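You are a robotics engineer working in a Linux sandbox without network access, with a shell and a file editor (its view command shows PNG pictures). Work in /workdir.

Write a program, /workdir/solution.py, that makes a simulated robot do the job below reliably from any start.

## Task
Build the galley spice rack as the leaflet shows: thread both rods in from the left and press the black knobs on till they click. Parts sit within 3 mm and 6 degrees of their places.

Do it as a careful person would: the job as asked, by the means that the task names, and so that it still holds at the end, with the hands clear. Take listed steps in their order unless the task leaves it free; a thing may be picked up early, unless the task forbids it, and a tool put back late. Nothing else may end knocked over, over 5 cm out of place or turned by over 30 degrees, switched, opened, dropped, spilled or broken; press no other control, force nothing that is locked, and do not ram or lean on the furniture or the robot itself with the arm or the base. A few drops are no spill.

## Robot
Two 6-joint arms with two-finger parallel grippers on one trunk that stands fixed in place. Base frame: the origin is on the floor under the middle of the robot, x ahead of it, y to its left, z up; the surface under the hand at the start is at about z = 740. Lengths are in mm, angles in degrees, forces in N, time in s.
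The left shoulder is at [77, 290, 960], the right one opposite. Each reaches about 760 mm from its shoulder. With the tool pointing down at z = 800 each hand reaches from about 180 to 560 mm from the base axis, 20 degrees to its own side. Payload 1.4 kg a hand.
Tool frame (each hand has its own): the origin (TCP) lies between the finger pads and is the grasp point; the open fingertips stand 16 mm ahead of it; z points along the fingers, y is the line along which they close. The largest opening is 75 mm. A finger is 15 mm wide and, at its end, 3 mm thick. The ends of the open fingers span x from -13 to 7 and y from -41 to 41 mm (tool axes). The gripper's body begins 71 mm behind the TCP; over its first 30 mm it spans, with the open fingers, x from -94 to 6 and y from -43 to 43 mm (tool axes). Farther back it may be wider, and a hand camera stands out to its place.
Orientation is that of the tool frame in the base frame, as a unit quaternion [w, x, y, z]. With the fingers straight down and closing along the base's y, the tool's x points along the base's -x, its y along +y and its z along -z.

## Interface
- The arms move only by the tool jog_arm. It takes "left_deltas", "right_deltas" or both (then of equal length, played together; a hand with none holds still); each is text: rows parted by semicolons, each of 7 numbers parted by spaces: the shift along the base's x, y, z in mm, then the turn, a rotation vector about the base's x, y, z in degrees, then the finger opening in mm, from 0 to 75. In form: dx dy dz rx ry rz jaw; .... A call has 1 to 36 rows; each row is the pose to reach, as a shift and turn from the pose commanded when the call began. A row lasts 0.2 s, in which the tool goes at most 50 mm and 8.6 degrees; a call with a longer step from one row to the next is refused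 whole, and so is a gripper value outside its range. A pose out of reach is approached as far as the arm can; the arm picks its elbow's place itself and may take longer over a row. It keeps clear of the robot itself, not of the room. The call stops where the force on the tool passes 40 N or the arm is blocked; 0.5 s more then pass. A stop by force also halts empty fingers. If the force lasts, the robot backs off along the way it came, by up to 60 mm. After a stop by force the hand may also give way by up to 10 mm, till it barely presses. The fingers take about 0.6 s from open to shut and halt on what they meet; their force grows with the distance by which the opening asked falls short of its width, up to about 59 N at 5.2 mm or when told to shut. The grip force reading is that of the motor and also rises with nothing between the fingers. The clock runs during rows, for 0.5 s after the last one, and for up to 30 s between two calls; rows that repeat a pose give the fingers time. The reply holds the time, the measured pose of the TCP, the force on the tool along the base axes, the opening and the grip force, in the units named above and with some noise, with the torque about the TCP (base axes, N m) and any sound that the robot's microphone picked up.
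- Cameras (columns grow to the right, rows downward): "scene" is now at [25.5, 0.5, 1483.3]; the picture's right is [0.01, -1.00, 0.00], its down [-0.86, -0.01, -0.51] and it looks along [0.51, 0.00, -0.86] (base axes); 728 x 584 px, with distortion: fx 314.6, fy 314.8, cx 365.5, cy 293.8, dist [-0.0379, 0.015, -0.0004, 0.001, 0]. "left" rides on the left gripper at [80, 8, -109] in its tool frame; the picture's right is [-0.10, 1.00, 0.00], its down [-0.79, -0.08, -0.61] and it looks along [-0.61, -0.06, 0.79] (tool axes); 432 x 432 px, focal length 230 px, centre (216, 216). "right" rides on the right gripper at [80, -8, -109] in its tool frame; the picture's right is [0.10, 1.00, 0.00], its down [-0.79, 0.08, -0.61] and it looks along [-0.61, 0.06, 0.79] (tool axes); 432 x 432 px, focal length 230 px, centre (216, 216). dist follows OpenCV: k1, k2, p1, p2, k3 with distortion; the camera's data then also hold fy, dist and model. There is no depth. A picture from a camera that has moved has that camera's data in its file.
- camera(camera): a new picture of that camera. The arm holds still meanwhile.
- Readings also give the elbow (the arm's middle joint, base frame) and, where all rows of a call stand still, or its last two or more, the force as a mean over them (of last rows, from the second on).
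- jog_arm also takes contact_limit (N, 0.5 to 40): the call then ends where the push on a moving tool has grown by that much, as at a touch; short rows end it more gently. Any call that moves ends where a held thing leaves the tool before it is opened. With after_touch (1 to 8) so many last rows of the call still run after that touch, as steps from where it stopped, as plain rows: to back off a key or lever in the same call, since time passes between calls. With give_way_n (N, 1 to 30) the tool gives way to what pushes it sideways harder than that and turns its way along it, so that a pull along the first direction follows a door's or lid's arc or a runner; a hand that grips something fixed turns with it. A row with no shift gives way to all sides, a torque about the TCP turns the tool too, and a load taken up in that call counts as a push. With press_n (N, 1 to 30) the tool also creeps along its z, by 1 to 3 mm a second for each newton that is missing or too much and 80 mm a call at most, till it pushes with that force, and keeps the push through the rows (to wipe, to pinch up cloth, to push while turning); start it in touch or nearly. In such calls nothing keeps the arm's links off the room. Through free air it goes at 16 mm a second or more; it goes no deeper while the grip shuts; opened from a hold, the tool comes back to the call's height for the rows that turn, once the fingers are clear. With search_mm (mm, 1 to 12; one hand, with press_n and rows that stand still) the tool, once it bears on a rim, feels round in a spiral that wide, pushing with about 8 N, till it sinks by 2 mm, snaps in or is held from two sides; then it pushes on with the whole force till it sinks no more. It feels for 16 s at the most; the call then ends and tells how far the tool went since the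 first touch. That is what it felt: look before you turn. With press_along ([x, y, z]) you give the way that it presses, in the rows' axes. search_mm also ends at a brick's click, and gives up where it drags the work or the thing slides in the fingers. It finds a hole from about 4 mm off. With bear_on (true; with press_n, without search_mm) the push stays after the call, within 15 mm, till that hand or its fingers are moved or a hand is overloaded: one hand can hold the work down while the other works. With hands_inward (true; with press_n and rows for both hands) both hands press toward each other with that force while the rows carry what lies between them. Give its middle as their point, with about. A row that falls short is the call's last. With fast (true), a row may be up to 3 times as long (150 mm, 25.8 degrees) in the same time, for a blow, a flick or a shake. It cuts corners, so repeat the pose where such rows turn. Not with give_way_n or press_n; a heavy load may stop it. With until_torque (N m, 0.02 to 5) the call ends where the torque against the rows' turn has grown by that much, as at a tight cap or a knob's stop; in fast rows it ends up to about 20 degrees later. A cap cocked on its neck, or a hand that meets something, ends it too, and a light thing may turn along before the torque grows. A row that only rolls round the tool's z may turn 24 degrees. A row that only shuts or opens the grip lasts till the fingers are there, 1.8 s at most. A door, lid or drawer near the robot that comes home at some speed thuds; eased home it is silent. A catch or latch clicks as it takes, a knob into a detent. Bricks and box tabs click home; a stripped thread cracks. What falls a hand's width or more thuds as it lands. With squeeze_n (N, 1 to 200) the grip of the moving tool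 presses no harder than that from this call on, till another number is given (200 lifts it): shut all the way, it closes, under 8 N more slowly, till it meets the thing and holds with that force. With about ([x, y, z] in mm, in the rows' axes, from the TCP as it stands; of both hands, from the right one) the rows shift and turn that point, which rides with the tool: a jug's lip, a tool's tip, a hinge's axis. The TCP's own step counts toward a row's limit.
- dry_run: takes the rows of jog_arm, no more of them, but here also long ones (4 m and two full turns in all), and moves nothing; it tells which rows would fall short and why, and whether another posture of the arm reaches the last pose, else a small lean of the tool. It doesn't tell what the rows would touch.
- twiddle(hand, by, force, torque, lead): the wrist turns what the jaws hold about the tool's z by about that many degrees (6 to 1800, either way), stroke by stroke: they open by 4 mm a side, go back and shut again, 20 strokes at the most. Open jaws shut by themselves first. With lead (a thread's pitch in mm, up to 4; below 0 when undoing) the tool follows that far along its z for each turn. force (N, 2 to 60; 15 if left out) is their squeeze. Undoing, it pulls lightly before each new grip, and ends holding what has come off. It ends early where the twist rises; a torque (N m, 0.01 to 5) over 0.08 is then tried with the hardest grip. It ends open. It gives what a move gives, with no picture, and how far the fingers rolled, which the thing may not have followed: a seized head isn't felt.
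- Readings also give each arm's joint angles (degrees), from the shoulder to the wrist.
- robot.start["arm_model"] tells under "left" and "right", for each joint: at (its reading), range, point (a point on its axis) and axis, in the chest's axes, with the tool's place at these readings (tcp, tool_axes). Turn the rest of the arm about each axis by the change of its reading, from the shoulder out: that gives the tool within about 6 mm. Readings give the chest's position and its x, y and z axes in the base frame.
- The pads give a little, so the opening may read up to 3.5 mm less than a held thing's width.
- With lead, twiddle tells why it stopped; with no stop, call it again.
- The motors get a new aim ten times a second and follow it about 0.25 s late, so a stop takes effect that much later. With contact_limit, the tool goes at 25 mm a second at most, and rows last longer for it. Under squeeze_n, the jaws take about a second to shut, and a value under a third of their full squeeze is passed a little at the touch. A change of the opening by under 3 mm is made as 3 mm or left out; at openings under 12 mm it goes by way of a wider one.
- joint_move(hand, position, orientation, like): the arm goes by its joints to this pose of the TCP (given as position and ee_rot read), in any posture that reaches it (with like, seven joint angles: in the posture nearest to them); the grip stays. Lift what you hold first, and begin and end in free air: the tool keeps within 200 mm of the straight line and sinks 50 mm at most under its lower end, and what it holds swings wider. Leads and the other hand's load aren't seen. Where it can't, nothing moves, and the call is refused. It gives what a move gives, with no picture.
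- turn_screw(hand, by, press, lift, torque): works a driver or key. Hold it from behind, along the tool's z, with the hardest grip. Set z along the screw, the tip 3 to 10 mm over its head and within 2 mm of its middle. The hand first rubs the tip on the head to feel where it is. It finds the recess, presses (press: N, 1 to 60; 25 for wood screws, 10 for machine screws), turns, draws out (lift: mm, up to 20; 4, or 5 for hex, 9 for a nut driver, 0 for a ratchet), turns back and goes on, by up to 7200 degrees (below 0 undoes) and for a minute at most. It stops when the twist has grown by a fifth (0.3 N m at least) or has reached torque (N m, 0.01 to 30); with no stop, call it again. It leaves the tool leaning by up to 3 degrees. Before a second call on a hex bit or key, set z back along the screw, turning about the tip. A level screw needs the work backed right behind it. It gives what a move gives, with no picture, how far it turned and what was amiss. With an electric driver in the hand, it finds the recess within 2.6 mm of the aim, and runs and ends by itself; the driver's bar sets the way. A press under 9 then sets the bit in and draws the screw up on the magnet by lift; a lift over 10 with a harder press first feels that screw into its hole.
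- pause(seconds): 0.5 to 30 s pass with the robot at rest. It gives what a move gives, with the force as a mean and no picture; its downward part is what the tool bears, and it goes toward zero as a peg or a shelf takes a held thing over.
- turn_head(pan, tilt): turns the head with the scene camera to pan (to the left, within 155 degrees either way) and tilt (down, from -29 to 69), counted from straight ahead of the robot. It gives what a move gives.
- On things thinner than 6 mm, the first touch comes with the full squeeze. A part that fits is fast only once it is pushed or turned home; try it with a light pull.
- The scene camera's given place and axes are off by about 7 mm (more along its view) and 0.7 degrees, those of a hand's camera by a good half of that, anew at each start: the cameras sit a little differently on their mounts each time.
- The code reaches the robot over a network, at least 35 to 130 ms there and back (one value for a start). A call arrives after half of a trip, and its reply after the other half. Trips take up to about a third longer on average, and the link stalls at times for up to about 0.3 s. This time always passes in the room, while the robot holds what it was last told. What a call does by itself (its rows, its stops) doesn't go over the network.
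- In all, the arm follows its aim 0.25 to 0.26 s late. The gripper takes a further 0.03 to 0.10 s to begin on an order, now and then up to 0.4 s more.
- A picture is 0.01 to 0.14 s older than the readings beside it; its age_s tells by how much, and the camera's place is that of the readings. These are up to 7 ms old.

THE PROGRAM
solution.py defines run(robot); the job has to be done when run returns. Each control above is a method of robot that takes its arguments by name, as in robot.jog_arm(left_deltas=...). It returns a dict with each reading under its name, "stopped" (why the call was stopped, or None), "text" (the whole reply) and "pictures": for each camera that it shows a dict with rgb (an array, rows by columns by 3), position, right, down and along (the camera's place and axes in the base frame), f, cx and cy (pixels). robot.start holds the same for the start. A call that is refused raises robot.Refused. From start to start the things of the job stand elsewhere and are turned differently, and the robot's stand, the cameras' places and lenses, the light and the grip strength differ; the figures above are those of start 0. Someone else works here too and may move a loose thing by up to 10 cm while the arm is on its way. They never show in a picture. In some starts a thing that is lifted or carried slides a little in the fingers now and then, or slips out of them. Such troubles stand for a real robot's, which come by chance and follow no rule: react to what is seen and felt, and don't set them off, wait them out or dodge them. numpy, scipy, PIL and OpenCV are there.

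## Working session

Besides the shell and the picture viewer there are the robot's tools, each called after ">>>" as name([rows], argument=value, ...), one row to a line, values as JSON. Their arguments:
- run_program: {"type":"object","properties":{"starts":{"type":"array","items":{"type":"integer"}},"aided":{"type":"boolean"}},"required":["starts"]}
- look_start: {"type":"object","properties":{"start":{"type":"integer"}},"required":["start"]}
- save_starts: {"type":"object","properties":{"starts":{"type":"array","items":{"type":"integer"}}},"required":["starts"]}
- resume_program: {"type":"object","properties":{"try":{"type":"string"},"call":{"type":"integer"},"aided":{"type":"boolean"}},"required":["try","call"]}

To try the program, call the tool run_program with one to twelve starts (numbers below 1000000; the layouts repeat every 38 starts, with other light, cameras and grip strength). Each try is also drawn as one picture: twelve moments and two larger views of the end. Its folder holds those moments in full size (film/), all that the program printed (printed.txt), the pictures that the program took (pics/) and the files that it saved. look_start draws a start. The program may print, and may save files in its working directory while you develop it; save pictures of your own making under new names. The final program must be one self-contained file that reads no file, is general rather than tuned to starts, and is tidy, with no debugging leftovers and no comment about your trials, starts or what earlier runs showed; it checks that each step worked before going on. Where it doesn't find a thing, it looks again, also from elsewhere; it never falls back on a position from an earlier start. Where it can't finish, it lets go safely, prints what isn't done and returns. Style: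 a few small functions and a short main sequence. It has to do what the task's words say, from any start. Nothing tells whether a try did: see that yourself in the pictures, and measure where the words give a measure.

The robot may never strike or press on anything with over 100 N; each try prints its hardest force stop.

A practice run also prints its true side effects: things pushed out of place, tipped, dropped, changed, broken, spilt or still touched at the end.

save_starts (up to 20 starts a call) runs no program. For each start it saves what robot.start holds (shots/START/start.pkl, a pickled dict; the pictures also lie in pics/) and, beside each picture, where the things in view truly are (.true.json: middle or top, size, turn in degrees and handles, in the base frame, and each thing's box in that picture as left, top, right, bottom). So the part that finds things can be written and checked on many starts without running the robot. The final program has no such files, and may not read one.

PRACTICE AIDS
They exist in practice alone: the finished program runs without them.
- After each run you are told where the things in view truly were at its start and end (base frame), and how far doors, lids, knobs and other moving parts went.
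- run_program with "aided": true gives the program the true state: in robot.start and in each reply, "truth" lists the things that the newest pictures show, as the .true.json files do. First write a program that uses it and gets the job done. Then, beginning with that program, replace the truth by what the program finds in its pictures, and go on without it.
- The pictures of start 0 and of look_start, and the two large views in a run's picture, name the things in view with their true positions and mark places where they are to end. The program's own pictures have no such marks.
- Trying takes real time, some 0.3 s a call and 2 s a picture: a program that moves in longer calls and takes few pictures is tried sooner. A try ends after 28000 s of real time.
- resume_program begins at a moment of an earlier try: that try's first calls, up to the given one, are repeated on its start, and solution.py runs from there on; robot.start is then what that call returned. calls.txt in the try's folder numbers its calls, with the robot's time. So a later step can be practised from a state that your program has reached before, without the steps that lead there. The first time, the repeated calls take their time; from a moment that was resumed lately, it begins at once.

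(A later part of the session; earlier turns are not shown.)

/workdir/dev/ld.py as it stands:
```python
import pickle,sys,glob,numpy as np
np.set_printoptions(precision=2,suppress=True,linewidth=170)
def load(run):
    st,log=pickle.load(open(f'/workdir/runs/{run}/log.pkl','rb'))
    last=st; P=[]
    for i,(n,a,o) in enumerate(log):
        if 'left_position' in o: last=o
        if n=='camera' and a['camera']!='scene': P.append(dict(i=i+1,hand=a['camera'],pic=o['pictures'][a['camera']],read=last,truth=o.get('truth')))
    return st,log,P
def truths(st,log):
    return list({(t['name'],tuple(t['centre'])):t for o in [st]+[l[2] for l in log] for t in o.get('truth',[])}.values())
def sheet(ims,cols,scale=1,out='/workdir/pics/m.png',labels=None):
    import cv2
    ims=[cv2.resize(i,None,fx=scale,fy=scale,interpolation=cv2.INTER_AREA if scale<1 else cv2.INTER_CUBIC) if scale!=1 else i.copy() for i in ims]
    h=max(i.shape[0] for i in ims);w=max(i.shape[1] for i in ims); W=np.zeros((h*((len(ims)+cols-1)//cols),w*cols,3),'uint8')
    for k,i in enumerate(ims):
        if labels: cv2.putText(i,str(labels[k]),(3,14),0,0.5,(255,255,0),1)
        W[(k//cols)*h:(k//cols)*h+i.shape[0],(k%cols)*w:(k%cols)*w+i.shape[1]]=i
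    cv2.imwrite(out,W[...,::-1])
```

```bash
cd /workdir; cat src/g_hand.py; cat dev/dv.py dev/full.py dev/e26.py dev/e24.py dev/q4.py dev/lk.py
```

```text
# ---------------------------------------------------------------- keeping clear

def distances(points, shape):
    """For each point how far it is from a shape at least; below 0 inside."""
    return np.min([(points @ planes[:, :3].T + planes[:, 3]).max(1) for planes, _ in shape.blocks], 0)


def separation(movers, things, enough=40.0):
    """The least distance between two lists of placed shapes, up to what is enough."""
    least = enough
    for (a, A), (b, B) in itertools.product(movers, things):
        relative = inv(B) @ A
        corners = carry(relative, a.corners)
        if np.maximum(corners.min(0) - b.high, b.low - corners.max(0)).max() < least:
            least = min(least, max(min(distances(carry(relative, a.probes), b).min(),
                                       distances(carry(inv(relative), b.probes), a).min()), -99))
    return least


def line(A, B, step):
    """Poses from A (left out) to B, at most this many mm and half as many degrees apart."""
    way = gap(A, B)
    n = int(max(np.linalg.norm(way[:3]), 2 * np.linalg.norm(way[3:])) / step) + 1
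    return [moved(A, way * k / n) for k in range(1, n + 1)]


def sweep(a, b, step):
    n = int(np.abs(b - a).max() / step) + 1
    return [a + (b - a) * k / n for k in range(1, n + 1)]


def shortened(path, clear):
    """Cuts off a path's detours."""
    for _ in range(40):
        i, j = sorted(RANDOM.choice(len(path), 2, replace=False))
        cut = sweep(path[i], path[j], 3)
        if len(cut) < j - i and all(map(clear, cut)):
            path = path[:i + 1] + cut + path[j + 1:]
    return path


def grown_path(start, goal, clear):
    """Grows trees of clear joint angles from both ends until they meet."""
    def grow(tree, target):
        path = min(tree, key=lambda path: np.linalg.norm((path[-1] - target) * [1, 1, 1, 0.7, 0.6, 0.3]))
        for q in itertools.takewhile(clear, sweep(path[-1], target, 3)):
            tree.append(path := path + [q])
        return path
    trees = [[start]], [[goal]]
    for k in range(160):
        target = np.clip((start, goal)[k % 2] + RANDOM.normal([0, -15, -5, 10, 0, 0], 30), LOWEST + 2, HIGHEST - 2)
        first = grow(trees[k % 2], target)
        second = grow(trees[1 - k % 2], first[-1])
        if np.allclose(first[-1], second[-1]):
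            return shortened((first + second[::-1])[::1 - 2 * (k % 2)], clear)[1:]


# ---------------------------------------------------------------- moving an arm

STIFFNESS = np.array([80, 80, 80, 10, 10, 10]) * np.pi / 180
FRICTION = np.array([0.25, 0.2, 1.0, 1.0, 0.9, 0.75])
LOAD_FRICTION = np.array([0, 0.13, 0, 0, 0, 0])
SAG = np.array([0, -0.25, -0.25, 0, 0, 0])
GUARD = 20
RUN_UP = np.array([0, -2.5, 3, -2, 0, 0])
DRIFT = np.array([5, 5, 7, 1.5, 1.5, 1.5])
CLOSE = np.array([0.05, 0.05, 0.08, 0.1, 0.1, 0.15])


def drive(paths, speed=1.0):
    """Commands lists of motor angles, one list for each hand. False if the robot stopped on the way."""
    hands, rows = list(paths), []
    last = [hand.aim for hand in hands]
    for angles in zip(*paths.values()):
        ways = [gap(T, chain(hand.side, np.clip(q, 1.5 - HIGHEST, HIGHEST - 1.5))[-1]) for hand, q, T in zip(hands, angles, last)]
        n = int(max(max(np.linalg.norm(w[:3]) / 48, np.linalg.norm(w[3:]) / 8.3) for w in ways) / speed) + 1
        rows += [[moved(T, w * k / n) for T, w in zip(last, ways)] for k in range(1, n + 1)]
        last = rows[-1]
    while rows:
        n = -(-len(rows) // -(-len(rows) // 36))
        while any(np.linalg.norm(gap(hand.aim, T)[3:]) > 170 for row in rows[:n] for hand, T in zip(hands, row)):
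            n -= 1
        texts = collections.ChainMap(*[hand.deltas([row[k] for row in rows[:n]]) for k, hand in enumerate(hands)])
        reply = hands[0].robot.jog_arm(**texts)
        short = re.search(r"(\w+) hand out of reach.*?row (\d+).*?short by ([\d.]+) mm and ([\d.]+)", reply["text"])
        for hand in (hands[0], hands[0].other):
            hand.take(reply)
        for hand, T in zip(hands, rows[int(short[2]) - 1 if short else n - 1]):
            hand.aim = T
            if reply["stopped"]:
                hand.rebase()
            elif short and short[1] == hand.name:
                hand.fall_short(float(short[3]), float(short[4]))
        for hand in (hands[0], hands[0].other):
            hand.mind_load()
        if short or reply["stopped"]:
            return False
        rows = rows[n:]
    return True


class Hand(Linkage):
    """An arm with its gripper and camera. All poses that it is given are true ones."""

    def __init__(self, robot, world, name):
        super().__init__(world, SIDES[name])
        self.robot, self.world, self.name = robot, world, name
        self.other, self.load, self.force = None, None, np.zeros(3)
        self.gripper = world.add("gripper", None, np.eye(4), [0.3, 0.15, 0.3, 0.1, 0.1, 0.1], self)
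        self.take(robot.start)
        self.aim, self.wish, self.jaw, self.drift = self.reading, self.q, self.width, np.zeros(6)
        self.friction, self.sense, self.doubt = FRICTION, np.zeros(6), np.tile(np.eye(2) * 0.2 ** 2, (6, 1, 1))
        shot = robot.start["pictures"][name]
        mount = inv(self.reading) @ frame(shot["right"], shot["down"], shot["along"], shot["position"])
        self.camera = Body(world, "camera", CAMERA, nudge(step_of(mount)), [3, 3, 6, 0.45, 0.45, 0.45], self)
        self.tint = table_tint(shot["rgb"])
        self.picture = Picture(shot, self.tint)

    def take(self, reply):
        w, *v = reply[self.name + "_ee_rot"]
        self.reading = shift(reply[self.name + "_position"])
        self.reading[:3, :3] = Rotation.from_quat([*v, w]).as_matrix()
        self.width, self.reply = reply[self.name + "_gripper_width"], reply
        self.gripper.shape = gripper_shape(round(self.width))
        self.turn_to(joints_for(self.side, self.reading))

    def rebase(self):
        """Notes that the robot now commands about the pose that it has reached."""
        self.aim, self.force = self.reading, np.zeros(3)
        self.fall_short(0, 0)

    def fall_short(self, length, angle):
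        """Notes that the robot commands a pose so much short of the one that it was given."""
        back = gap(self.aim, self.reading)
        self.aim = moved(self.aim, np.r_[unit(back[:3]) * length, unit(back[3:]) * angle])
        self.wish, self.drift = self.q, np.zeros(6)
        self.doubt[:, 0, 0] += 1

    def mind_load(self):
        """Notices when the held part has slipped out of the fingers."""
        if self.load and self.width < 2.5:
            part, self.load = self.load, None
            part.attach(None)
            part.found = False
            raise Lost(part)

    def angles(self, T):
        q = self.motors(T)
        if q is None:
            raise NoWay(f"a pose is beyond the {self.name} arm's reach")
        return q

    def frames_at(self, q):
        return self.footing @ chain(self.side, q + self.zeros + self.give * self.torques)

    @property
    def goal(self):
        """The true pose that was last aimed at."""
        return self.frames_at(self.wish)[-1] @ self.slop

    def links(self, frames, jaw=None):
        return [(gripper_shape(round(self.width if jaw is None else jaw)), frames[6]),
                (CAMERA, frames[6] @ self.camera.local), (WRIST, frames[3]), (FOREARM, frames[2])]

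    def parts(self, q, jaw=None, load=True):
        frames = self.frames_at(q)
        held = self.world.family(self.load) if load and self.load else []
        return self.links(frames, jaw) + [(body.shape, frames[6] @ inv(self.pose) @ body.pose) for body in held]

    def apart(self, q, enough, other_q=None):
        """How far the two arms are from each other: truly, and by their motors, which the robot's own guard goes by."""
        other, other_q = self.other, self.other.q if other_q is None else other_q
        by_motors = separation(self.links(chain(self.side, q)), other.links(chain(other.side, other_q)), enough)
        return separation(self.parts(q, load=False), other.parts(other_q, load=False), by_motors)

    def obstacles(self, ignore=()):
        return self.world.fixtures + [(body.shape, body.pose) for body in self.world.known()
                                      if body not in ignore and not body.rides_on(self) and body.name != "gripper"]

    @contextlib.contextmanager
    def imagined(self, T):
        """For a while the belief has the tool at this pose."""
        real, self.q = self.q, self.angles(T)
        self.correct(0)
        yield
        self.q = real
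        self.correct(0)

    def room(self, q, things, enough, jaw=None, load=True):
        """How far the arm is from things, and by its motors from the robot's body."""
        by_motors = separation(self.links(chain(self.side, q), jaw), ROBOT, enough + GUARD) - GUARD
        return separation(self.parts(q, jaw, load), things, by_motors)

    def clearance(self, T, things, jaw=None, margin=3):
        """How far the arm would be from the things at this pose; far below 0 if it is out of reach."""
        return self.room(self.motors(T, False), things, 40, jaw) if self.leeway(T) > margin else -99

    def routes(self, goal):
        """Ways through joint space that keep clear of everything."""
        things, start = self.obstacles() + self.other.parts(self.other.q, load=False), self.wish

        def room(q):
            return np.array([self.room(q, things, 23, None if self.load else self.jaw), self.apart(q, 46)])
        ends = [(q, room(q)) for q in (start, goal)]

        def clear(q):
            return (room(q) > np.min([(22, 45)] + [near - 2 + 0.6 * np.abs(q - end).max() for end, near in ends], 0)).all()
        neutral = np.array([0, -10, 0, 70, 0, 0])
        lifts = [lambda q: q, lambda q: q + [0, -4, -6, 10, 0, 0], lambda q: q + [0, -10, -10, 20, 0, 0],
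                 lambda q: q + (neutral - q) * [0, 0.5, 0.5, 0.5, 0, 0], lambda q: q + (neutral - q) * [0, 1, 1, 1, 1, 0]]
        vias = [[lifts[i](start), lifts[j](goal)] for i, j in sorted(itertools.product(range(5), repeat=2), key=sum)]
        for via in vias:
            stops = [start, *np.clip(via, LOWEST + 2, HIGHEST - 2), goal]
            path = [q for a, b in zip(stops, stops[1:]) if (a != b).any() for q in sweep(a, b, 3)]
            if all(clear(path[k]) for k in RANDOM.permutation(len(path))):
                yield path or [goal]
        yield from filter(None, (grown_path(start, goal, clear) for _ in range(2)))

    def permitted(self, path):
        """Whether the robot's own guard lets the arm follow these motor angles."""
        led = [q + self.lead(np.sign(q - before)) for before, q in zip([self.q, *path], path)]
        poses = [chain(self.side, q)[-1] for q in led[::-(len(led) // 24 + 1)][::-1]]
        return "fall short" not in self.robot.dry_run(**self.deltas(poses))["text"]

    def deltas(self, poses):
        rows = np.array([gap(self.aim, T) for T in poses])
        for last, row in zip(rows, rows[1:]):
            if np.linalg.norm(row[3:] - last[3:]) > 180:
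                row[3:] -= 360 * unit(row[3:])
        return {self.name + "_deltas": ";".join(" ".join(f"{v:.3f}" for v in (*row, self.jaw)) for row in rows)}

    def lead(self, sense):
        """How far the commands must be ahead of the joints to move them this way (-1, 0 or 1 each) against friction."""
        return SAG + sense * (self.friction + LOAD_FRICTION * np.abs(self.torques))

    def commands(self, path, rest=3):
        """What to command so that the joints follow a path. Joints that need not move are left to their friction."""
        path = np.array([self.q, *path])
        senses = np.sign(np.diff(path, axis=0)) * (np.abs(path - self.q).max(0) > CLOSE)
        self.wish, self.sense = path[-1], senses[-1]
        return [q + self.lead(sense) for q, sense in zip([*path, *[path[-1]] * rest], [senses[0], *senses, *[senses[-1]] * rest])]

    def learn(self, start, noise):
        """Where the joints came to rest tells of their friction and of the pose that the robot really commands,
        unless something was in their way."""
        went = np.where(self.sense != 0, self.sense, np.sign(self.q - start) * (np.abs(self.q - start) > 0.2))
        surprise = self.wish - self.q + self.lead(self.sense) - self.lead(went)
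        H = np.c_[-np.abs(went), went]
        self.doubt = self.doubt + np.diag([0.16, 0.025]) ** 2
        PH = np.einsum("jab,jb->ja", self.doubt, H)
        variance = (PH * H).sum(1) + noise ** 2
        far = np.linalg.norm(gap(self.reading, chain(self.side, self.q + surprise)[-1]) / np.repeat([8, 2.5], 3)) > 1
        if far and (np.abs(surprise) > 1 + 4 * np.sqrt(variance)).any():
            return
        gain = PH / variance[:, None]
        offset, friction = gain.T * surprise
        self.friction = np.clip(self.friction + friction, FRICTION - 0.45, FRICTION + 0.35)
        step = gap(self.reading, chain(self.side, self.q + offset)[-1])
        if self.doubt[:, 0, 0].min() < 0.4:
            step = np.clip(self.drift + step, -DRIFT, DRIFT) - self.drift
            self.drift = self.drift + step
        self.aim, self.doubt = moved(self.aim, step), self.doubt - gain[:, :, None] * PH[:, None]

    def run(self, path, speed=1.0, noise=0.12):
        """Follows motor angles through free air."""
        start, self.force = self.q, np.zeros(3)
        if not drive({self: self.commands(path)}, speed):
            raise Trouble(f"the {self.name} arm was stopped on its way")
        self.learn(start, noise)

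    def travel(self, T, jaw=None):
        """Goes to a pose through free air. The fingers open no wider before it is there."""
        self.jaw = min(self.jaw, 75 if jaw is None else jaw)
        path = next(filter(self.permitted, itertools.islice(self.routes(self.angles(T)), 6)), None)
        if path is None:
            raise NoWay(f"the {self.name} arm finds no clear way")
        self.run(path[::-2][::-1], 0.6 if self.load else 0.9, 0.3)
        self.drift = np.zeros(6)
        if np.linalg.norm(gap(self.pose, T)[:3]) > 8:
            self.doubt[:, 0, 0] += 1
        if jaw is not None and jaw > self.jaw:
            self.grip(jaw)

    def glide(self, T, step=8.0):
        """Goes along a straight line through free air. A stretched arm lands better if it always comes from above."""
        goal = self.angles(T)
        if goal[2] < 0 and np.abs(goal - self.q)[1:3].min() < 2:
            return self.run(sweep(self.q, goal + RUN_UP, 1.5) + sweep(goal + RUN_UP, goal, 1))
        self.run([self.angles(P) for P in line(self.pose, T, step)])

    def poise(self, T, point=(0, 0, 0), within=(0.6, 0.6, 0.8), axes=np.eye(4)):
        """Makes small moves until a point that rides on the tool is where it should be, along the axes of a frame.
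        Gives up if something is in the way."""
        misses = []
        for attempt in range(9):
            miss = (carry(T, point) - carry(self.pose, point)) @ axes[:3, :3]
            if np.linalg.norm(miss / within) < 1 + attempt / 10 and np.linalg.norm(gap(self.pose, T)[3:]) < 0.7:
                break
            misses.append(np.linalg.norm(gap(self.pose, T)[:3]))
            if attempt > 1 and min(misses[-2:]) > 5:
                break
            self.glide(T)
        LOG.append(('poise', attempt if np.linalg.norm(miss)<5 else 9, miss))

    def pushing(self, stages, point, step):
        """Commands for straight moves to (pose, force) stages; the force acts at a point that rides on the tool."""
        path, forces, last, force = [], [], self.pose @ shift(point), self.force
        for T, goal in stages:
            poses = line(last, T @ shift(point), step)
            poses += poses[-1:] * int(np.linalg.norm(goal - force) / 4 + 2 - len(poses))
            path += [self.angles(P @ shift(-np.array(point))) for P in poses]
            forces += list(np.linspace(force, goal, len(poses) + 1)[1:])
            last, force = poses[-1], goal
        give = self.joint_levers(last[:3, 3]) * 0.18 / np.pi / STIFFNESS[:, None]
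        forces, self.force = [self.force] + forces + [force] * 3, force
        return [q + give @ f for q, f in zip(self.commands(path), forces)]

    def push(self, *stages, point=np.zeros(3), step=1.5):
        """Goes slowly through stages in which it may touch something. Tells how far the point stays from its goal."""
        drive({self: self.pushing(stages, point, step)})
        miss = carry(stages[-1][0], point) - carry(self.pose, point)
        LOG.append(('say', 'push', miss))
        return miss

    def creep(self, T, step=2.0):
        return self.push((T, np.zeros(3)), step=step)

    def relax(self):
        """Takes away whatever push the arm still has."""
        self.wish, self.force = self.q, np.zeros(3)
        drive({self: [self.q + SAG] * 3})

    def back_off(self):
        """Makes a short move to where there is more room, if the arm has got too near to something."""
        things = self.obstacles()

        def room(T):
            return min(self.clearance(T, things, margin=0), self.apart(self.angles(T), 60) - 30) if self.leeway(T) > 0 else -99
        now = room(self.pose)
        ways = [way for way in unit(RANDOM.normal(0, 1, (40, 3))) if room(shift(10 * way) @ self.pose) > now]
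        if now < 8 and ways:
            self.creep(max((shift(35 * way) @ self.pose for way in ways), key=room), 20)

    def grip(self, jaw):
        """Opens or shuts the fingers and tells the opening."""
        if self.jaw < self.width - 2 < jaw:
            self.relax()
            self.doubt[:, 0, 0] += 0.3 ** 2
        self.jaw = jaw
        drive({self: [joints_for(self.side, self.aim)] * 3})
        return self.width

    def hold(self, part, grip):
        """Notes that the fingers have shut on a part, which now lies flat and midway between them."""
        G = grip.pose @ nudge(step_of(inv(part.pose @ grip.taken) @ self.pose) * [1, 0, 1, 0, 1, 0])
        part.put(inv(G), [1.2, 0.25, 1.2, 0.4, 1.5, 0.4], self, G)
        self.load, self.hold_grip = part, grip

    def look(self):
        """Takes a picture. Tells for each body in view whether it is where it was thought to be."""
        self.picture = Picture(self.robot.camera(camera=self.name)["pictures"][self.name], self.tint)
        bodies = [body for body in self.world.known() if body.name != "gripper"]
        self.world.screens = self.other.parts(self.other.q)[1:4]
        if self.width > 70 and not self.load:
            self.world.check(self.picture, self.camera, [self.gripper], FLOOR * 2)
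        return self.world.observe(self.picture, self.camera, bodies)

    def vantages(self, target, ranges, aside):
        """Clear poses from which the camera has a point in the free part of its picture, off its middle by up to aside."""
        things, mount = self.obstacles(), self.camera.local
        for k in range(9000):
            bold = min(k / 2000, 1)
            T = hand_down([0, 0, 0], *RANDOM.uniform([-140, -35, -50], [140, 60, 50]) * (1 + 0.3 * bold))
            sight = (T @ mount)[:3, :3] @ unit([0, -0.45, 1] + RANDOM.uniform(-1, 1, 3) * [aside, aside / 2, 0])
            T[:3, 3] = target - sight * (RANDOM.uniform(*ranges) + 110 * bold) - T[:3, :3] @ mount[:3, 3]
            if sight[2] < -0.3 and self.leeway(T) > 6 and self.apart(self.angles(T), 66) > 65 - 12 * bold:
                if self.clearance(T, things, None if self.load else 75) > 25:
                    yield T


# ================================================================ development harness
import pickle, time, sys, os, traceback
np.set_printoptions(precision=2,suppress=True,linewidth=170)
class Rec:
    def __init__(s,r): s.r=r; s.start=r.start; s.log=[]; s.Refused=r.Refused; s.truth={}; s.n0=0
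    def __getstate__(s): return {'n0':s.n0+len(s.log)}
    def __setstate__(s,d): s.__dict__.update(d)
    def __getattr__(s,n):
        f=getattr(s.r,n)
        def g(**k):
            o=f(**k); s.log.append((n,k,o))
            if o.get('stopped'): print('   STOP',s.n,n,o['stopped'])
            for l in o['text'].split('\n'):
                if 'out of reach' in l or 'fall short' in l or 'leant' in l or 'sound' in l or 'hear' in l or 'click' in l or 'thud' in l: print('   SOUND',s.n,l[:150])
            return o
        return g
    @property
    def n(s): return s.n0+len(s.log)
    def save(s): open('n0','w').write(str(s.n0)); pickle.dump((s.start,s.log),open('log.pkl','wb'))
def overlay(rgb,pic,C,W,s=2):
    im=cv2.resize(rgb,None,fx=s,fy=s,interpolation=cv2.INTER_CUBIC)
    for b in W.known():
        v=View(pic,C,b.pose,*W.scene([b]))
        for p,ba,o in zip((v.uv+.5)*s-.5,v.bare,v.outline): cv2.circle(im,(int(round(p[0]*8)),int(round(p[1]*8))),5,(0,255,0) if ba else (0,255,255) if o else (255,0,255),-1,cv2.LINE_AA,3)
    return im
_look=Hand.look; LOUD=[1]
def look(s,*a,**k):
    flush(); os.makedirs('ov',exist_ok=True); Pk(open(f'ov/{s.robot.n+1:03d}.pkl','wb')).dump(s); o=_look(s,*a,**k); pickle.dump(s.robot.log[-1][2]['pictures'][s.name],open(f'ov/{s.robot.n:03d}.shot','wb'))
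    LOG[:]=[l for l in LOG if LOUD[0]>1 or (LOUD[0] and l[0]!='gripper' and l[3]>(90 if l[2]>.5 else 25) or l[0] in LOUD[1:])]; LOG and (print(f'  look {s.robot.n} {s.name[0]}',end=' '), flush(True))
    cv2.imwrite(f'ov/{s.robot.n:03d}.jpg',overlay(s.robot.log[-1][2]['pictures'][s.name]['rgb'],s.picture,s.camera.pose,s.world)[:700,:,::-1],[1,92])
    return o
Hand.look=look
def fmt(l):
    if l[0]=='search': return f'    search {l[1]}{l[2][:4]}'
    if l[0]=='poise': return f'[poise {l[1]} {l[2].round(1)}]'
    if l[0]=='say': return '['+' '.join(str(np.round(x,2)) if not isinstance(x,str) else x for x in l[1:])+']'
    return f'{l[0][:9]}{"*" if l[1]>1 else ""}:{l[2]:.2f}/{l[3]:.0f}/{np.linalg.norm(l[4][:3]):.1f}'
OUT=[]
_print=print
def print(*a,**k): _print(*a,**k,file=open('log.txt','a'))
def flush(force=False):
    LOG[:]=[l for l in LOG if LOUD[0]>1 or not (l[0]=='say' and l[1]=='push' or l[0]=='poise' and l[1]<8)]
    if LOG or force: print(' '.join(map(fmt,LOG)).replace('np.float64',''))
    del LOG[:]
SHAPES={k:v for k,v in globals().items() if isinstance(v,Shape)}
class Pk(pickle.Pickler):
    def persistent_id(s,o):
        if isinstance(o,Shape):
            for k,v in SHAPES.items():
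                if v is o: return ('S',k)
        if isinstance(o,Grip): return ('G',tuple(o))
        if isinstance(o,Picture) or (isinstance(o,np.ndarray) and o.ndim==3 and o.dtype==np.uint8): return ('N',None)
        if isinstance(o,type) and o.__name__ in ('Workshop','World','Hand','Body','Rec','Shape'): return ('S',o.__name__)
class Up(pickle.Unpickler):
    def persistent_load(s,p): return globals()[p[1]] if p[0]=='S' else Grip(*p[1]) if p[0]=='G' else None
def checkpoint(shop,name):
    flush(); print(f'== {name} at call {shop.left.robot.n} t={shop.left.reply["t"]} cpu={time.process_time():.0f}')
    for h in shop.hands: h.reply={k:v for k,v in h.reply.items() if k!='pictures'}
    Pk(open(f'ck_{name}.pkl','wb')).dump(shop)
def restore(robot,path):
    shop=Up(open(path,'rb')).load(); n0=shop.left.robot.n0; robot.n0=n0
    shop.world.screens=[]; shop.robot=robot
    if not hasattr(shop,'bad_sites'): shop.bad_sites=[]
    if not hasattr(shop,'balks'): shop.balks=[]
    for b,s in zip([*shop.uprights,shop.board,*shop.rods],[(0,shift(x,7,23)) for x in (-52,0,52)]+[(1,shift(0,0,6))]+[(2,shift(0,y,21)) for y in (-24,24)]): b.seat=(shop.holders[s[0]],s[1])
    for b in [shop.base,*shop.holders,*shop.knobs]: b.seat=(None,None)
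    for h in shop.hands:
        h.robot=robot; h.picture=Picture({'f':230,'cx':216,'cy':216,'rgb':np.ones((432,432,3))},1)
        if not hasattr(h,'drift'): h.drift=np.zeros(6)
        if not hasattr(h,'force'): h.force=np.zeros(3)
        if not hasattr(h,'doubt'): h.friction,h.sense,h.doubt=FRICTION,np.zeros(6),np.tile(np.eye(2)*.3**2,(6,1,1))
    if shop.surveyed: shop.world.fixtures[0]=BENCH
    return shop
def show(T): return np.r_[T[:3,3],rotvec(T)]
def truth(shop,name):
    o=shop.left.robot.camera(camera='scene'); return [(t['centre'],t['yaw'],t['tilt']) for t in o.get('truth',[]) if name in t['name']]
def run(robot):
    robot=Rec(robot)
    try: main(robot)
    except Exception: flush(); print(traceback.format_exc()); _print(traceback.format_exc()[-600:])
    finally: flush(); robot.save()

def tr(shop):
    o=shop.left.robot.camera(camera='scene').get('truth')
    if o: print('  T',[(t['name'][-4:],[int(v) for v in t['centre']]) for t in o if any(k in t['name'] for k in ('end knob','guard','base','rack ')) and t['centre'][0]<385])
STEP=[0,0]; SAID=[]; LAST=[99]
class Enough(Exception): pass
def HOOK(shop,t):
    k,n=STEP[0],shop.left.robot.n
    if t is None:
        if n!=shop.left.robot.n0: checkpoint(shop,str(k))
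        STEP[:]=[k+1,0]
        if k>=LAST[0]: raise Enough
    else:
        flush(); print(f"!! {k} @{n}: {t}"); SAID.append(f"{k}@{n}:{str(t)[4:30]}" if STEP[1]<4 else '+'); checkpoint(shop,f'{k}x{STEP[1]}'); STEP[1]+=1
def play(shop,last=99):
    LAST[0]=last
    try: build(shop); SAID.append('END%d'%len(shop.fitted))
    except Enough: pass
    finally: _print('; '.join(SAID),shop.left.robot.n)
# stress test: let parts fall at the lift
import random
DROP={UPRIGHT:.35,BOARD:.5,ROD:.9,KNOB:.2}; TRIED=set()
_creep=Hand.creep
def creep(s,T,step=2.0):
    part=s.load
    if part and part.shape in DROP and id(part) not in TRIED and T[2,3]-s.pose[2,3]>28:
        TRIED.add(id(part))
        if random.random()<DROP[part.shape]:
            _creep(s,moved(s.pose,gap(s.pose,T)*random.uniform(.5,1)),step)
            s.load=None; s.jaw=s.hold_grip.width+6; drive({s:[joints_for(s.side,s.aim)]*4}); s.jaw=0; s.load=part
            SAID.append('DROP'); print('drop',part.name,show(part.pose))
            drive({s:[joints_for(s.side,s.aim)]*6})
    return _creep(s,T,step)
Hand.creep=creep
_HOOK=HOOK
def HOOK(shop,t):
    _HOOK(shop,t)
    if SAID and 'DROP' in SAID[-2:-1]: print("truth",truth(shop,"rack " if STEP[0]<5 else "guard" if STEP[0]<9 else "end knob"))
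    if STEP[1]>=9: raise Enough
def main(robot):
    LOUD[:]=[0]; shop=Workshop(robot); play(shop)
def main(robot):
    LOUD[:]=[0]; shop=restore(robot,'/workdir/runs/082_start1/ck_2x0.pkl'); play(shop,3)
exec(open('/workdir/dev/lk.py').read())
def go(run,i,name,k,P,seat):
    h=saved(run,i); b=body(h,name,k); b.found=False; b.parent=None; b.local=P; b.seat=(body(h,seat[0]),seat[1])
    t=time.process_time(); del LOG[:]
    ok=h.world.search(h.picture,h.camera,b,likely_lies(b),around(b.middle,170),hunches(b))
    print(run,i,ok,show(inv(b.seat[0].pose)@b.pose).round(),LOG[-1][2][:4],round(time.process_time()-t))
h=saved('069_start53',188); P=body(h,'upright',0).pose
for i in (188,192,199,202,253,261,264): go('069_start53',i,'upright',0,P,('upright holder',shift(-52,7,23)))
h=saved('069_start34',274); P=body(h,'back board').pose
for i in (274,277,288): go('069_start34',i,'back board',0,P,('board holder',shift(0,0,6)))
# offline access to saved looks: h,pic=saved(run,idx)
import sys,pickle,glob,time
exec(''.join(open(f).read() for f in sorted(glob.glob('/workdir/src/[a-y]_*.py')))+open('/workdir/dev/dv.py').read())
print=_print
def saved(run,i):
    d=glob.glob(f'/workdir/runs/{run}*')[-1] if '/' not in run else run
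    h=Up(open(f'{d}/ov/{i:03d}.pkl','rb')).load(); h.shot=pickle.load(open(f'{d}/ov/{i:03d}.shot','rb'))
    h.picture=Picture(h.shot,h.tint); h.world.screens=h.other.parts(h.other.q)[1:4]; return h
def looks(run): return sorted(int(f[-8:-5]) for f in glob.glob(f'/workdir/runs/{run}*/ov/*.shot'))
def body(h,name,k=0): return [b for b in h.world.bodies if b.name==name][k]
def zoom(h,b,T=None,s=4,half=110):
    T=b.pose if T is None else T; v=View(h.picture,h.camera.pose,T,*h.world.scene([b])); c=np.clip(np.median(v.uv,0).astype(int),half,432-half)-half
    im=cv2.resize(h.shot['rgb'][c[1]:c[1]+2*half,c[0]:c[0]+2*half],None,fx=s,fy=s,interpolation=cv2.INTER_CUBIC)
    uv=v.uv+v.normal*(v.outline*OUTLINE_BIAS[v.stuff])[:,None]
    miss,worth=h.picture.find_edges(v.stuff,uv,v.normal,v.outline,v.bare,1); f=worth*np.exp(-.5*(miss/.7)**2)
    for p,g,w in zip((v.uv-c+.5)*s-.5,f,worth): cv2.circle(im,(int(p[0]*8),int(p[1]*8)),9,(0,255,0) if g>.6 else (0,128,255) if w<.5 else (255,0,0),-1,cv2.LINE_AA,3)
    return im
def sheet(ims): cv2.imwrite('/workdir/pics/m.png',np.hstack(ims)[...,::-1])
```

```bash
cd /workdir; grep -n -B12 -A25 "drop upright" runs/086_start24/log.txt | cut -c1-260 | head -90; cat dev/ovs.py; ls runs/086_start24 | head -40
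```

```text
1-    search base[((0.69), (0.74), 138), ((0.68), (0.73), 137), ((0.62), (0.67), 137), ((0.62), (0.67), 136)]
2-    search rod rest[((0.57), (0.64), 89), ((0.57), (0.64), 89), ((0.57), (0.64), 89), ((0.57), (0.63), 89)]
3-    search knob[((0.61), (0.87), 22), ((0.6), (0.87), 22), ((0.49), (0.91), 12), ((0.45), (0.82), 12)]
4-    search knob[((0.32), (0.42), 33), ((0.25), (0.33), 28), ((0.21), (0.29), 30), ((0.18), (0.24), 32)]
5-    search knob[((0.58), (0.84), 22), ((0.53), (0.77), 23), ((0.37), (0.62), 15), ((0.32), (0.46), 22)]
6-    search upright holder[((0.74), (0.79), 162), ((0.74), (0.79), 162), ((0.5), (0.53), 178), ((0.5), (0.53), 178)]
7-    search board holder[((0.8), (0.83), 223), ((0.8), (0.83), 224), ((0.51), (0.54), 191), ((0.5), (0.53), 189)]
8-== 0 at call 79 t=150.7 cpu=23
9-[slide 13 13 right [111.2   -9.86  22.04] [ 443.21  -15.93  739.95   -0.02    0.03 -166.57] [320.   0. 744.   0.   0. -90.]]
10-[take upright left 29.82 1 [   0.     -6.     66.   -124.72  124.72    5.45]]
11:drop upright [ 458.39  160.4   793.81   -0.6     0.44 -126.46]
12-[doubt 8.28]
13-[doubt 0.7]
14-!! 1 @126: the base is not where it was
15-== 1x0 at call 126 t=253.9 cpu=42
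16-truth [([318.0, 0.0, 749.0], -91.0, 0), ([317.0, -90.0, 809.0], -91.0, 7), ([622.0, 105.0, 788.0], -93.0, 0)]
17-[doubt 0.78]
18-[doubt 0.48] [poise 8 [ 2.4 -3.   1. ]] [at [-3.8  3.  13.2] [-5.  -7.1 -0.3]] [at [-3.8  4.6 12.5] [-4.3 -3.4  0. ]] [at [-5.4  7.4 12.4] [-3.9 -3.2  0.6]] [at [-6.9 11.6  8.3] [-3.1 -2.9  0.5]] [at [-4.8 10.1 -0. ] [-0.7 -0.7  0.5]]
19-[seated [-0.31  0.37 -0.02  0.09  0.18  0.15]]
20-== 1 at call 161 t=337.3 cpu=48
21-truth [([326.0, 3.0, 749.0], -91.0, 0), ([515.0, 233.0, 797.0], -125.0, 0), ([326.0, -97.0, 792.0], -91.0, 0), ([622.0, 105.0, 788.0], -93.0, 0)]
22-[take upright left 33.73 1 [   0.     -6.     66.   -124.72  124.72    5.45]]
23:drop upright [ 486.84  197.08  805.19   -0.07    0.3  -123.53]
24-!! 2 @177: the upright is not where it was
25-== 2x0 at call 177 t=372.9 cpu=49
26-truth [([326.0, 3.0, 749.0], -91.0, 0), ([515.0, 233.0, 797.0], -125.0, 0), ([486.0, 191.0, 797.0], -124.0, 0), ([326.0, -97.0, 792.0], -91.0, 0), ([622.0, 105.0, 788.0], -93.0, 0)]
27-    search upright[((0.29), (0.65), 37), ((0.29), (0.66), 37), ((0.29), (0.67), 35), ((0.27), (0.61), 37)]
28-[take upright left 33.47 1 [   0.     -6.     66.   -122.05  122.05   10.68]]
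29-[doubt 0.65]
30-[doubt 0.43] [at [ 1.2 -1.4 14. ] [4.6 6.8 0.4]] [at [ 1.5 -1.7  7. ] [3.8 3.5 0.2]] [at [ 0.7 -2.1 -0.4] [-0.2  0.2  0.2]]
31-[seated [-0.19  0.3  -0.3  -0.43  0.04 -0.04]]
32-== 2 at call 217 t=487.5 cpu=98
33-truth [([323.0, 1.0, 749.0], -90.0, 0), ([324.0, 1.0, 792.0], -90.0, 0), ([406.0, 17.0, 797.0], -90.0, 0), ([324.0, -99.0, 792.0], -90.0, 0), ([622.0, 105.0, 788.0], -93.0, 0)]
34-[take upright left -66.21 0 [  0.    26.    12.    69.28  69.28 -69.28]]
35-!! 3 @225: the upright is not where it was
36-== 3x0 at call 225 t=500.0 cpu=99
37-    search upright[((0.24), (0.65), 30), ((0.23), (0.64), 28), ((0.23), (0.6), 46), ((0.23), (0.64), 29)]
38-    search upright[((0.25), (0.57), 44), ((0.24), (0.58), 44), ((0.23), (0.59), 32), ((0.22), (0.51), 43)]
39-    search upright[((0.3), (0.62), 41), ((0.3), (0.61), 42), ((0.29), (0.62), 36), ((0.29), (0.62), 37)]
40-    search upright[((0.35), (0.63), 44), ((0.34), (0.62), 46), ((0.34), (0.63), 43), ((0.31), (0.52), 55)]
41-[take upright right -999.47 1 [  0.  -6.   0.  -0.  -0. -90.]] [take upright left -999.72 1 [ 0. -6.  0.  0.  0. 90.]]
42-!! 3 @258: no hand can take the upright
43-== 3x1 at call 258 t=656.7 cpu=193
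44-    search upright[((0.28), (0.67), 36), ((0.27), (0.64), 37), ((0.26), (0.63), 38), ((0.25), (0.6), 40)]
45-    search upright[((0.28), (0.62), 39), ((0.28), (0.61), 39), ((0.27), (0.64), 36), ((0.27), (0.61), 38)]
46-    search upright[((0.33), (0.66), 39), ((0.32), (0.65), 41), ((0.31), (0.6), 49), ((0.31), (0.63), 41)]
47-    search upright[((0.32), (0.6), 54), ((0.32), (0.61), 46), ((0.32), (0.62), 46), ((0.32), (0.62), 43)]
48-[take upright right -81.3 0 [ 12.84  -6.   -19.47   0.   -70.     0.  ]]
# ovs.py scale run:idx ...
import sys,glob; sys.path.insert(0,'/workdir/dev')
from ld import *
import cv2
sc=float(sys.argv[1]); ims=[]
for a in sys.argv[2:]:
    r,i=a.split(':'); run=sorted(glob.glob(f'/workdir/runs/{r}*'))[-1]
    ims.append(cv2.imread(f'{run}/ov/{int(i):03d}.jpg')[:700,:,::-1])
sheet(ims,2 if sc>.7 else 3,sc,labels=sys.argv[2:])
calls.txt
ck_0.pkl
ck_1.pkl
ck_1x0.pkl
ck_2.pkl
ck_2x0.pkl
ck_3x0.pkl
ck_3x1.pkl
ck_3x2.pkl
ck_3x3.pkl
ck_3x4.pkl
ck_3x5.pkl
ck_3x6.pkl
ck_3x7.pkl
ck_3x8.pkl
film
film.png
log.pkl
log.txt
n0
ov
pics
printed.txt
solution.py
```

```bash
cd /workdir; grep -n -A60 "drop back board" runs/086_start27/log.txt | cut -c1-420 | head -90
```

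```text
35:drop back board [ 627.57  119.18  782.51   13.65  -15.91 -102.4 ]
36-[poise 8 [1.2 1.6 0.4]]
37-[doubt 1.64]
38-[doubt 0.49] [poise 8 [ 2.4 -1.1 -0.4]] [at [-0.7  1.3 74.3] [ 0.1 -0.2  0.3]] [at [-1.4  1.8 52.3] [-0.  -0.   0.4]] [poise 8 [ 1.4 -1.8 -0.2]] [at [ 0.9  1.6 45.9] [-0.2  0.5  0.2]] [at [ 0.5  2.5 47.6] [-0.1  0.1  0.3]] [poise 8 [ 1.  -1.7 -0.5]] [at [ 0.8  2.2 45.6] [-0.3  0.5  0.1]] [at [ 1.3  2.6 47.5] [0.1 0.1 0.2]] [poise 8 [ 1.7 -2.   0.1]] [at [ 0.9  0.4 45.6] [-0.2  0.6  0.4]] [at [ 0.3  1.5 47.7] [ 0.2
39-!! 4 @339: the back board misses its slots
40-== 4x0 at call 339 t=787.0 cpu=77
41-truth [([301.0, 4.0, 749.0], -90.0, 0), ([302.0, -96.0, 792.0], -90.0, 0), ([302.0, 104.0, 792.0], -90.0, 0), ([302.0, 5.0, 792.0], -90.0, 0), ([329.0, 13.0, 895.0], 90.0, 2)]
42-[doubt 1.42]
43-[doubt 0.49] [at [ 1.3  1.6 72.8] [-0.2  0.3  0. ]] [at [ 1.8  1.3 47.5] [-0.2  0.2  0. ]] [poise 8 [ 0.8 -1.7  0.1]] [at [ 7.   2.3 40.4] [-0.5  1.4  0.1]] [at [ 6.5  2.5 44.3] [ 0.3  0.2 -0.1]] [poise 8 [-0.1  2.7  0.2]] [at [ 1.3  0.2 39.7] [0.2 0.2 0.4]] [at [ 1.6 -1.5 46.3] [0.4 0.1 0.2]] [poise 8 [-0.6  0.6 -1.1]] [at [ 3.2 -0.8 39. ] [-0.1  0.4  0.3]] [at [ 3.4 -1.9 46.3] [0.3 0.  0.1]] [poise 8 [-0.7  2.8 
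44-!! 4 @397: the back board misses its slots
45-== 4x1 at call 397 t=941.8 cpu=82
46-[doubt 2.06]
47-[doubt 0.5] [at [ 3.4  7.3 77.6] [-1.1  0.9  0.9]] [at [ 3.7  8.6 91.5] [-0.1 -0.   0. ]] [at [-0.4  1.1 71.7] [-0.2  0.1 -0.1]] [at [-0.4  1.  48.7] [-0.2  0.1 -0. ]] [at [-0.6  0.8 29.9] [-0. -0.  0.]] [at [-1.5  1.8 -1.1] [-0.  -0.   0.2]]
48-[seated [ 0.66  0.2   0.37  0.49  0.43 -0.4 ]]
49-== 4 at call 426 t=1011.3 cpu=88
50-[take rod right 22.61 0 [  35.66   -1.46    5.46 -153.31   -8.36   63.5 ]]
51-drop rod [ 590.81 -227.93  793.91   -0.51    0.42  -96.55]
52-!! 5 @443: the rod is not where it was
53-== 5x0 at call 443 t=1057.9 cpu=93
54-truth [([579.0, -240.0, 761.0], 173.0, 90), ([627.0, -246.0, 761.0], -7.0, 90)]
55-[take rod right 22.5 0 [  35.66   -1.46    5.46 -153.31   -8.36   63.5 ]]
56-[regrip -1000.0]
57-[doubt 9.44]
58-[doubt 2.29]
59-[doubt 1.95]
60-[doubt 1.73]
61-[poise 9 [-0.9  6.2  0.5]] [at [-213.3    0.8   -0.6] [0.2 0.  0.1]]
62-[advance [-212.5    0.     0.7] [-213.81    0.47   -0.64]] [at [-201.     0.4    0.9] [ 0.2  0.1 -0.1]]
63-[advance [-200.5    0.     0.7] [-202.97    0.82    0.94]] [at [-129.1    0.8    1.1] [-0.1 -0.3  0.1]]
64-[advance [-128.     0.     0.7] [-128.93    1.22    1.05]] [at [-111.7    0.6    0.9] [ 0.  -0.3 -0.2]]
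65-[advance [-112.5    0.     0.7] [-111.14    0.76    0.86]] [at [-101.4   -0.6    1.4] [ 0.  -0.  -0.1]]
66-[advance [-100.5    0.     0.7] [-100.43   -0.48    1.38]] [at [-80.2  -1.    1.2] [-0.3  0.   0. ]]
67-[advance [-79.    0.    0.4] [-80.86  -1.05   1.19]]
68-== 5 at call 527 t=1226.4 cpu=114
69-truth [([268.0, 93.0, 785.0], -180.0, 90), ([627.0, -246.0, 761.0], -7.0, 90)]
70-[presser 3.1 [-126.13  -27.07   50.33 -163.14    0.    -76.07]]
71-[at [0.  2.2 0.8] [ 0.4 -0.2 -0.2]]
72-[rod at [-1.89  2.52  1.33] [ -0.98 -27.35  45.19]] [at [-24.3   1.1   1.2] [-0.3 -0.1 -0.5]]
73-== 6 at call 537 t=1249.4 cpu=117
74-truth [([269.0, 9.0, 785.0], -180.0, 90), ([627.0, -246.0, 761.0], -7.0, 90)]
75-[take rod right 15.12 0 [  94.     -1.79    6.69 -159.78   -5.64   42.81]]
76-   SOUND 554 right hand out of reach, approached as far as the arm can: row 1 (row 1: the arm can't take that pose from this posture; short by 0.0 mm and 3.0 degre
77-drop rod [ 641.59 -234.12  798.48   -0.89    0.75  -96.04]
78-!! 7 @555: the rod is not where it was
79-== 7x0 at call 555 t=1290.2 cpu=120
80-truth [([269.0, 9.0, 785.0], -180.0, 90), ([627.0, -246.0, 761.0], 173.0, 90)]
81-[take rod right 14.73 0 [  94.     -3.46    6.   -145.55  -10.45   39.  ]]
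82-[poise 8 [ 0.  -1.8 -0.4]]
83-[regrip -3.36]
84-[doubt 9.87]
85-[doubt 2.09]
86-[doubt 1.32]
87-[at [-214.1    2.5   -0.1] [0.3 0.3 0.2]]
88-[advance [-212.5    0.     0.7] [-214.56    2.62   -0.1 ]] [at [-200.9    0.3    0.2] [-0.2 -0.   0.2]]
89-[advance [-200.5    0.     0.7] [-201.56    0.45    0.22]] [at [-128.     0.5    0.7] [ 0.1 -0.1  0. ]]
90-[advance [-128.     0.     0.7] [-127.82   -0.      0.68]] [at [-112.1   -1.4    0.6] [-0.1  0.3 -0. ]]
91-[advance [-112.5    0.     0.7] [-112.02   -1.54    0.59]] [at [-103.4    0.4    0.8] [-0.2 -0.2  0.2]]
92-[advance [-100.5    0.     0.7] [-102.6     0.5     0.75]] [at [-81.2   0.3   0.3] [-0.5 -0.5  0.3]]
93-[advance [-79.    0.    0.4] [-81.21   0.06   0.19]]
94-== 7 at call 644 t=1476.6 cpu=137
95-truth [([269.0, 10.0, 785.0], -180.0, 90), ([269.0, 91.0, 817.0], -180.0, 90)]
```

```bash
cd /workdir; sed -n 35,48p runs/086_start27/log.txt | fold -w 220; cat dev/ld.py; ls runs/086_start27/ov/*.jpg | awk -F/ '{print $NF}' | tr '\n' ' '
```

```text
drop back board [ 627.57  119.18  782.51   13.65  -15.91 -102.4 ]
[poise 8 [1.2 1.6 0.4]]
[doubt 1.64]
[doubt 0.49] [poise 8 [ 2.4 -1.1 -0.4]] [at [-0.7  1.3 74.3] [ 0.1 -0.2  0.3]] [at [-1.4  1.8 52.3] [-0.  -0.   0.4]] [poise 8 [ 1.4 -1.8 -0.2]] [at [ 0.9  1.6 45.9] [-0.2  0.5  0.2]] [at [ 0.5  2.5 47.6] [-0.1  0.1  0.3
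]] [poise 8 [ 1.  -1.7 -0.5]] [at [ 0.8  2.2 45.6] [-0.3  0.5  0.1]] [at [ 1.3  2.6 47.5] [0.1 0.1 0.2]] [poise 8 [ 1.7 -2.   0.1]] [at [ 0.9  0.4 45.6] [-0.2  0.6  0.4]] [at [ 0.3  1.5 47.7] [ 0.2 -0.1  0.2]] [poise 8 [
 1.7 -1.5 -0.1]] [at [ 0.5  0.9 45.5] [-0.1  0.4  0.1]] [at [ 0.5  1.5 47.2] [0.1 0.1 0.2]] [at [-4.6 -0.8 96.3] [ 1.  -1.1  0.2]]
!! 4 @339: the back board misses its slots
== 4x0 at call 339 t=787.0 cpu=77
truth [([301.0, 4.0, 749.0], -90.0, 0), ([302.0, -96.0, 792.0], -90.0, 0), ([302.0, 104.0, 792.0], -90.0, 0), ([302.0, 5.0, 792.0], -90.0, 0), ([329.0, 13.0, 895.0], 90.0, 2)]
[doubt 1.42]
[doubt 0.49] [at [ 1.3  1.6 72.8] [-0.2  0.3  0. ]] [at [ 1.8  1.3 47.5] [-0.2  0.2  0. ]] [poise 8 [ 0.8 -1.7  0.1]] [at [ 7.   2.3 40.4] [-0.5  1.4  0.1]] [at [ 6.5  2.5 44.3] [ 0.3  0.2 -0.1]] [poise 8 [-0.1  2.7  0.2
]] [at [ 1.3  0.2 39.7] [0.2 0.2 0.4]] [at [ 1.6 -1.5 46.3] [0.4 0.1 0.2]] [poise 8 [-0.6  0.6 -1.1]] [at [ 3.2 -0.8 39. ] [-0.1  0.4  0.3]] [at [ 3.4 -1.9 46.3] [0.3 0.  0.1]] [poise 8 [-0.7  2.8  0.7]] [at [ 2.2 -1.9 3
6.5] [0.  0.3 0.1]] [at [ 2.6 -2.7 49.9] [ 0.3  0.  -0. ]] [at [ -5.1  -6.9 101.7] [ 1.  -1.8  0.2]]
!! 4 @397: the back board misses its slots
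== 4x1 at call 397 t=941.8 cpu=82
[doubt 2.06]
[doubt 0.5] [at [ 3.4  7.3 77.6] [-1.1  0.9  0.9]] [at [ 3.7  8.6 91.5] [-0.1 -0.   0. ]] [at [-0.4  1.1 71.7] [-0.2  0.1 -0.1]] [at [-0.4  1.  48.7] [-0.2  0.1 -0. ]] [at [-0.6  0.8 29.9] [-0. -0.  0.]] [at [-1.5  1.8 -
1.1] [-0.  -0.   0.2]]
[seated [ 0.66  0.2   0.37  0.49  0.43 -0.4 ]]
import pickle,sys,glob,numpy as np
np.set_printoptions(precision=2,suppress=True,linewidth=170)
def load(run):
    st,log=pickle.load(open(f'/workdir/runs/{run}/log.pkl','rb'))
    last=st; P=[]
    for i,(n,a,o) in enumerate(log):
        if 'left_position' in o: last=o
        if n=='camera' and a['camera']!='scene': P.append(dict(i=i+1,hand=a['camera'],pic=o['pictures'][a['camera']],read=last,truth=o.get('truth')))
    return st,log,P
def truths(st,log):
    return list({(t['name'],tuple(t['centre'])):t for o in [st]+[l[2] for l in log] for t in o.get('truth',[])}.values())
def sheet(ims,cols,scale=1,out='/workdir/pics/m.png',labels=None):
    import cv2
    ims=[cv2.resize(i,None,fx=scale,fy=scale,interpolation=cv2.INTER_AREA if scale<1 else cv2.INTER_CUBIC) if scale!=1 else i.copy() for i in ims]
    h=max(i.shape[0] for i in ims);w=max(i.shape[1] for i in ims); W=np.zeros((h*((len(ims)+cols-1)//cols),w*cols,3),'uint8')
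    for k,i in enumerate(ims):
        if labels: cv2.putText(i,str(labels[k]),(3,14),0,0.5,(255,255,0),1)
        W[(k//cols)*h:(k//cols)*h+i.shape[0],(k%cols)*w:(k%cols)*w+i.shape[1]]=i
    cv2.imwrite(out,W[...,::-1])
007.jpg 010.jpg 014.jpg 017.jpg 020.jpg 023.jpg 026.jpg 029.jpg 032.jpg 035.jpg 038.jpg 041.jpg 045.jpg 050.jpg 053.jpg 056.jpg 059.jpg 062.jpg 065.jpg 069.jpg 072.jpg 075.jpg 080.jpg 084.jpg 103.jpg 107.jpg 110.jpg 125.jpg 128.jpg 131.jpg 134.jpg 148.jpg 153.jpg 155.jpg 162.jpg 165.jpg 168.jpg 174.jpg 179.jpg 182.jpg 195.jpg 200.jpg 203.jpg 209.jpg 212.jpg 215.jpg 228.jpg 231.jpg 246.jpg 247.jpg 251.jpg 255.jpg 276.jpg 280.jpg 283.jpg 343.jpg 347.jpg 400.jpg 403.jpg 426.jpg 431.jpg 434.jpg 448.jpg 451.jpg 454.jpg 456.jpg 464.jpg 470.jpg 472.jpg 486.jpg 490.jpg 494.jpg 497.jpg 500.jpg 505.jpg 509.jpg 511.jpg 516.jpg 522.jpg 524.jpg 531.jpg 536.jpg 543.jpg 546.jpg 560.jpg 563.jpg 566.jpg 570.jpg 586.jpg 592.jpg 594.jpg 606.jpg 610.jpg 613.jpg 617.jpg 622.jpg 627.jpg 629.jpg 631.jpg 639.jpg 641.jpg 649.jpg 654.jpg 662.jpg 664.jpg 673.jpg 676.jpg 679.jpg 687.jpg 693.jpg 696.jpg 698.jpg 699.jpg 709.jpg 718.jpg 721.jpg 739.jpg 742.jpg 746.jpg 749.jpg 757.jpg 761.jpg 763.jpg 764.jpg 772.jpg 
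```

```bash
cd /workdir; python3 dev/ovs.py 0.75 086_start24:182 086_start24:185; ls runs/086_start24/ov/*.jpg | awk -F/ '{print $NF}' | tr '\n' ' '
```

```text
007.jpg 010.jpg 013.jpg 016.jpg 019.jpg 022.jpg 025.jpg 028.jpg 031.jpg 034.jpg 037.jpg 040.jpg 044.jpg 047.jpg 052.jpg 055.jpg 058.jpg 061.jpg 064.jpg 068.jpg 071.jpg 074.jpg 077.jpg 082.jpg 086.jpg 099.jpg 104.jpg 107.jpg 116.jpg 119.jpg 123.jpg 126.jpg 133.jpg 138.jpg 141.jpg 161.jpg 165.jpg 167.jpg 182.jpg 185.jpg 188.jpg 190.jpg 200.jpg 203.jpg 206.jpg 217.jpg 223.jpg 225.jpg 229.jpg 233.jpg 236.jpg 239.jpg 242.jpg 245.jpg 248.jpg 251.jpg 254.jpg 258.jpg 261.jpg 264.jpg 267.jpg 270.jpg 273.jpg 276.jpg 279.jpg 282.jpg 288.jpg 294.jpg 297.jpg 300.jpg 303.jpg 306.jpg 309.jpg 312.jpg 315.jpg 320.jpg 324.jpg 327.jpg 330.jpg 333.jpg 337.jpg 340.jpg 343.jpg 346.jpg 349.jpg 352.jpg 356.jpg 359.jpg 362.jpg 379.jpg 383.jpg 386.jpg 388.jpg 392.jpg 395.jpg 397.jpg 409.jpg 413.jpg 417.jpg 420.jpg 423.jpg 426.jpg 429.jpg 432.jpg 435.jpg 438.jpg 441.jpg 445.jpg 448.jpg 451.jpg 
```

View /workdir/pics/m.png

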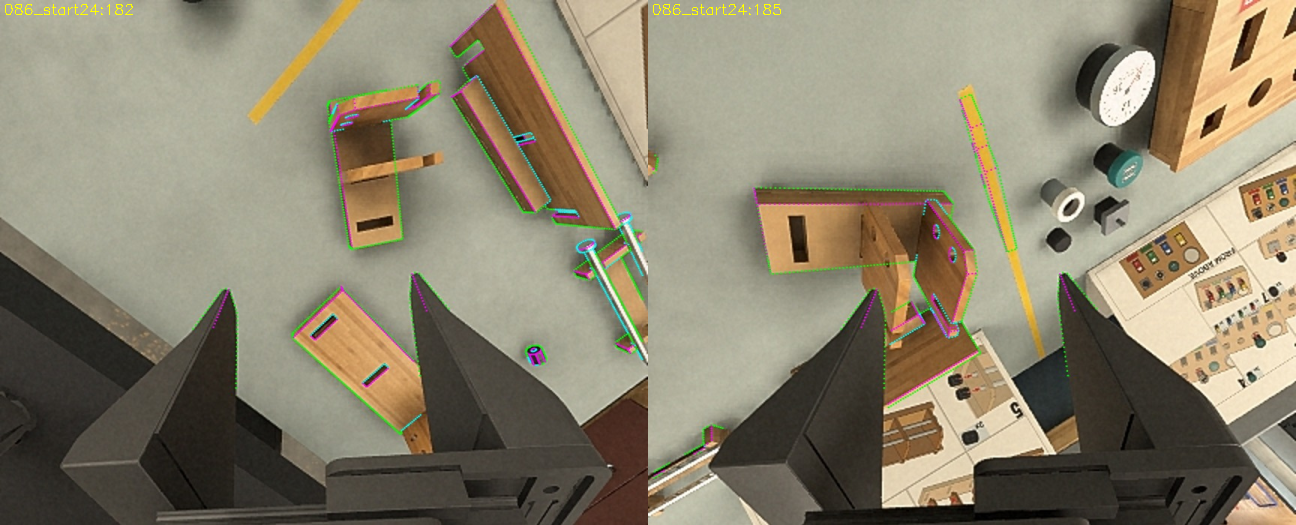

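```bash
cd /workdir; python3 dev/ovs.py 0.5 086_start27:280 086_start27:343 086_start27:347 086_start27:400 086_start27:403 086_start27:426
```

```text
(no output)
```

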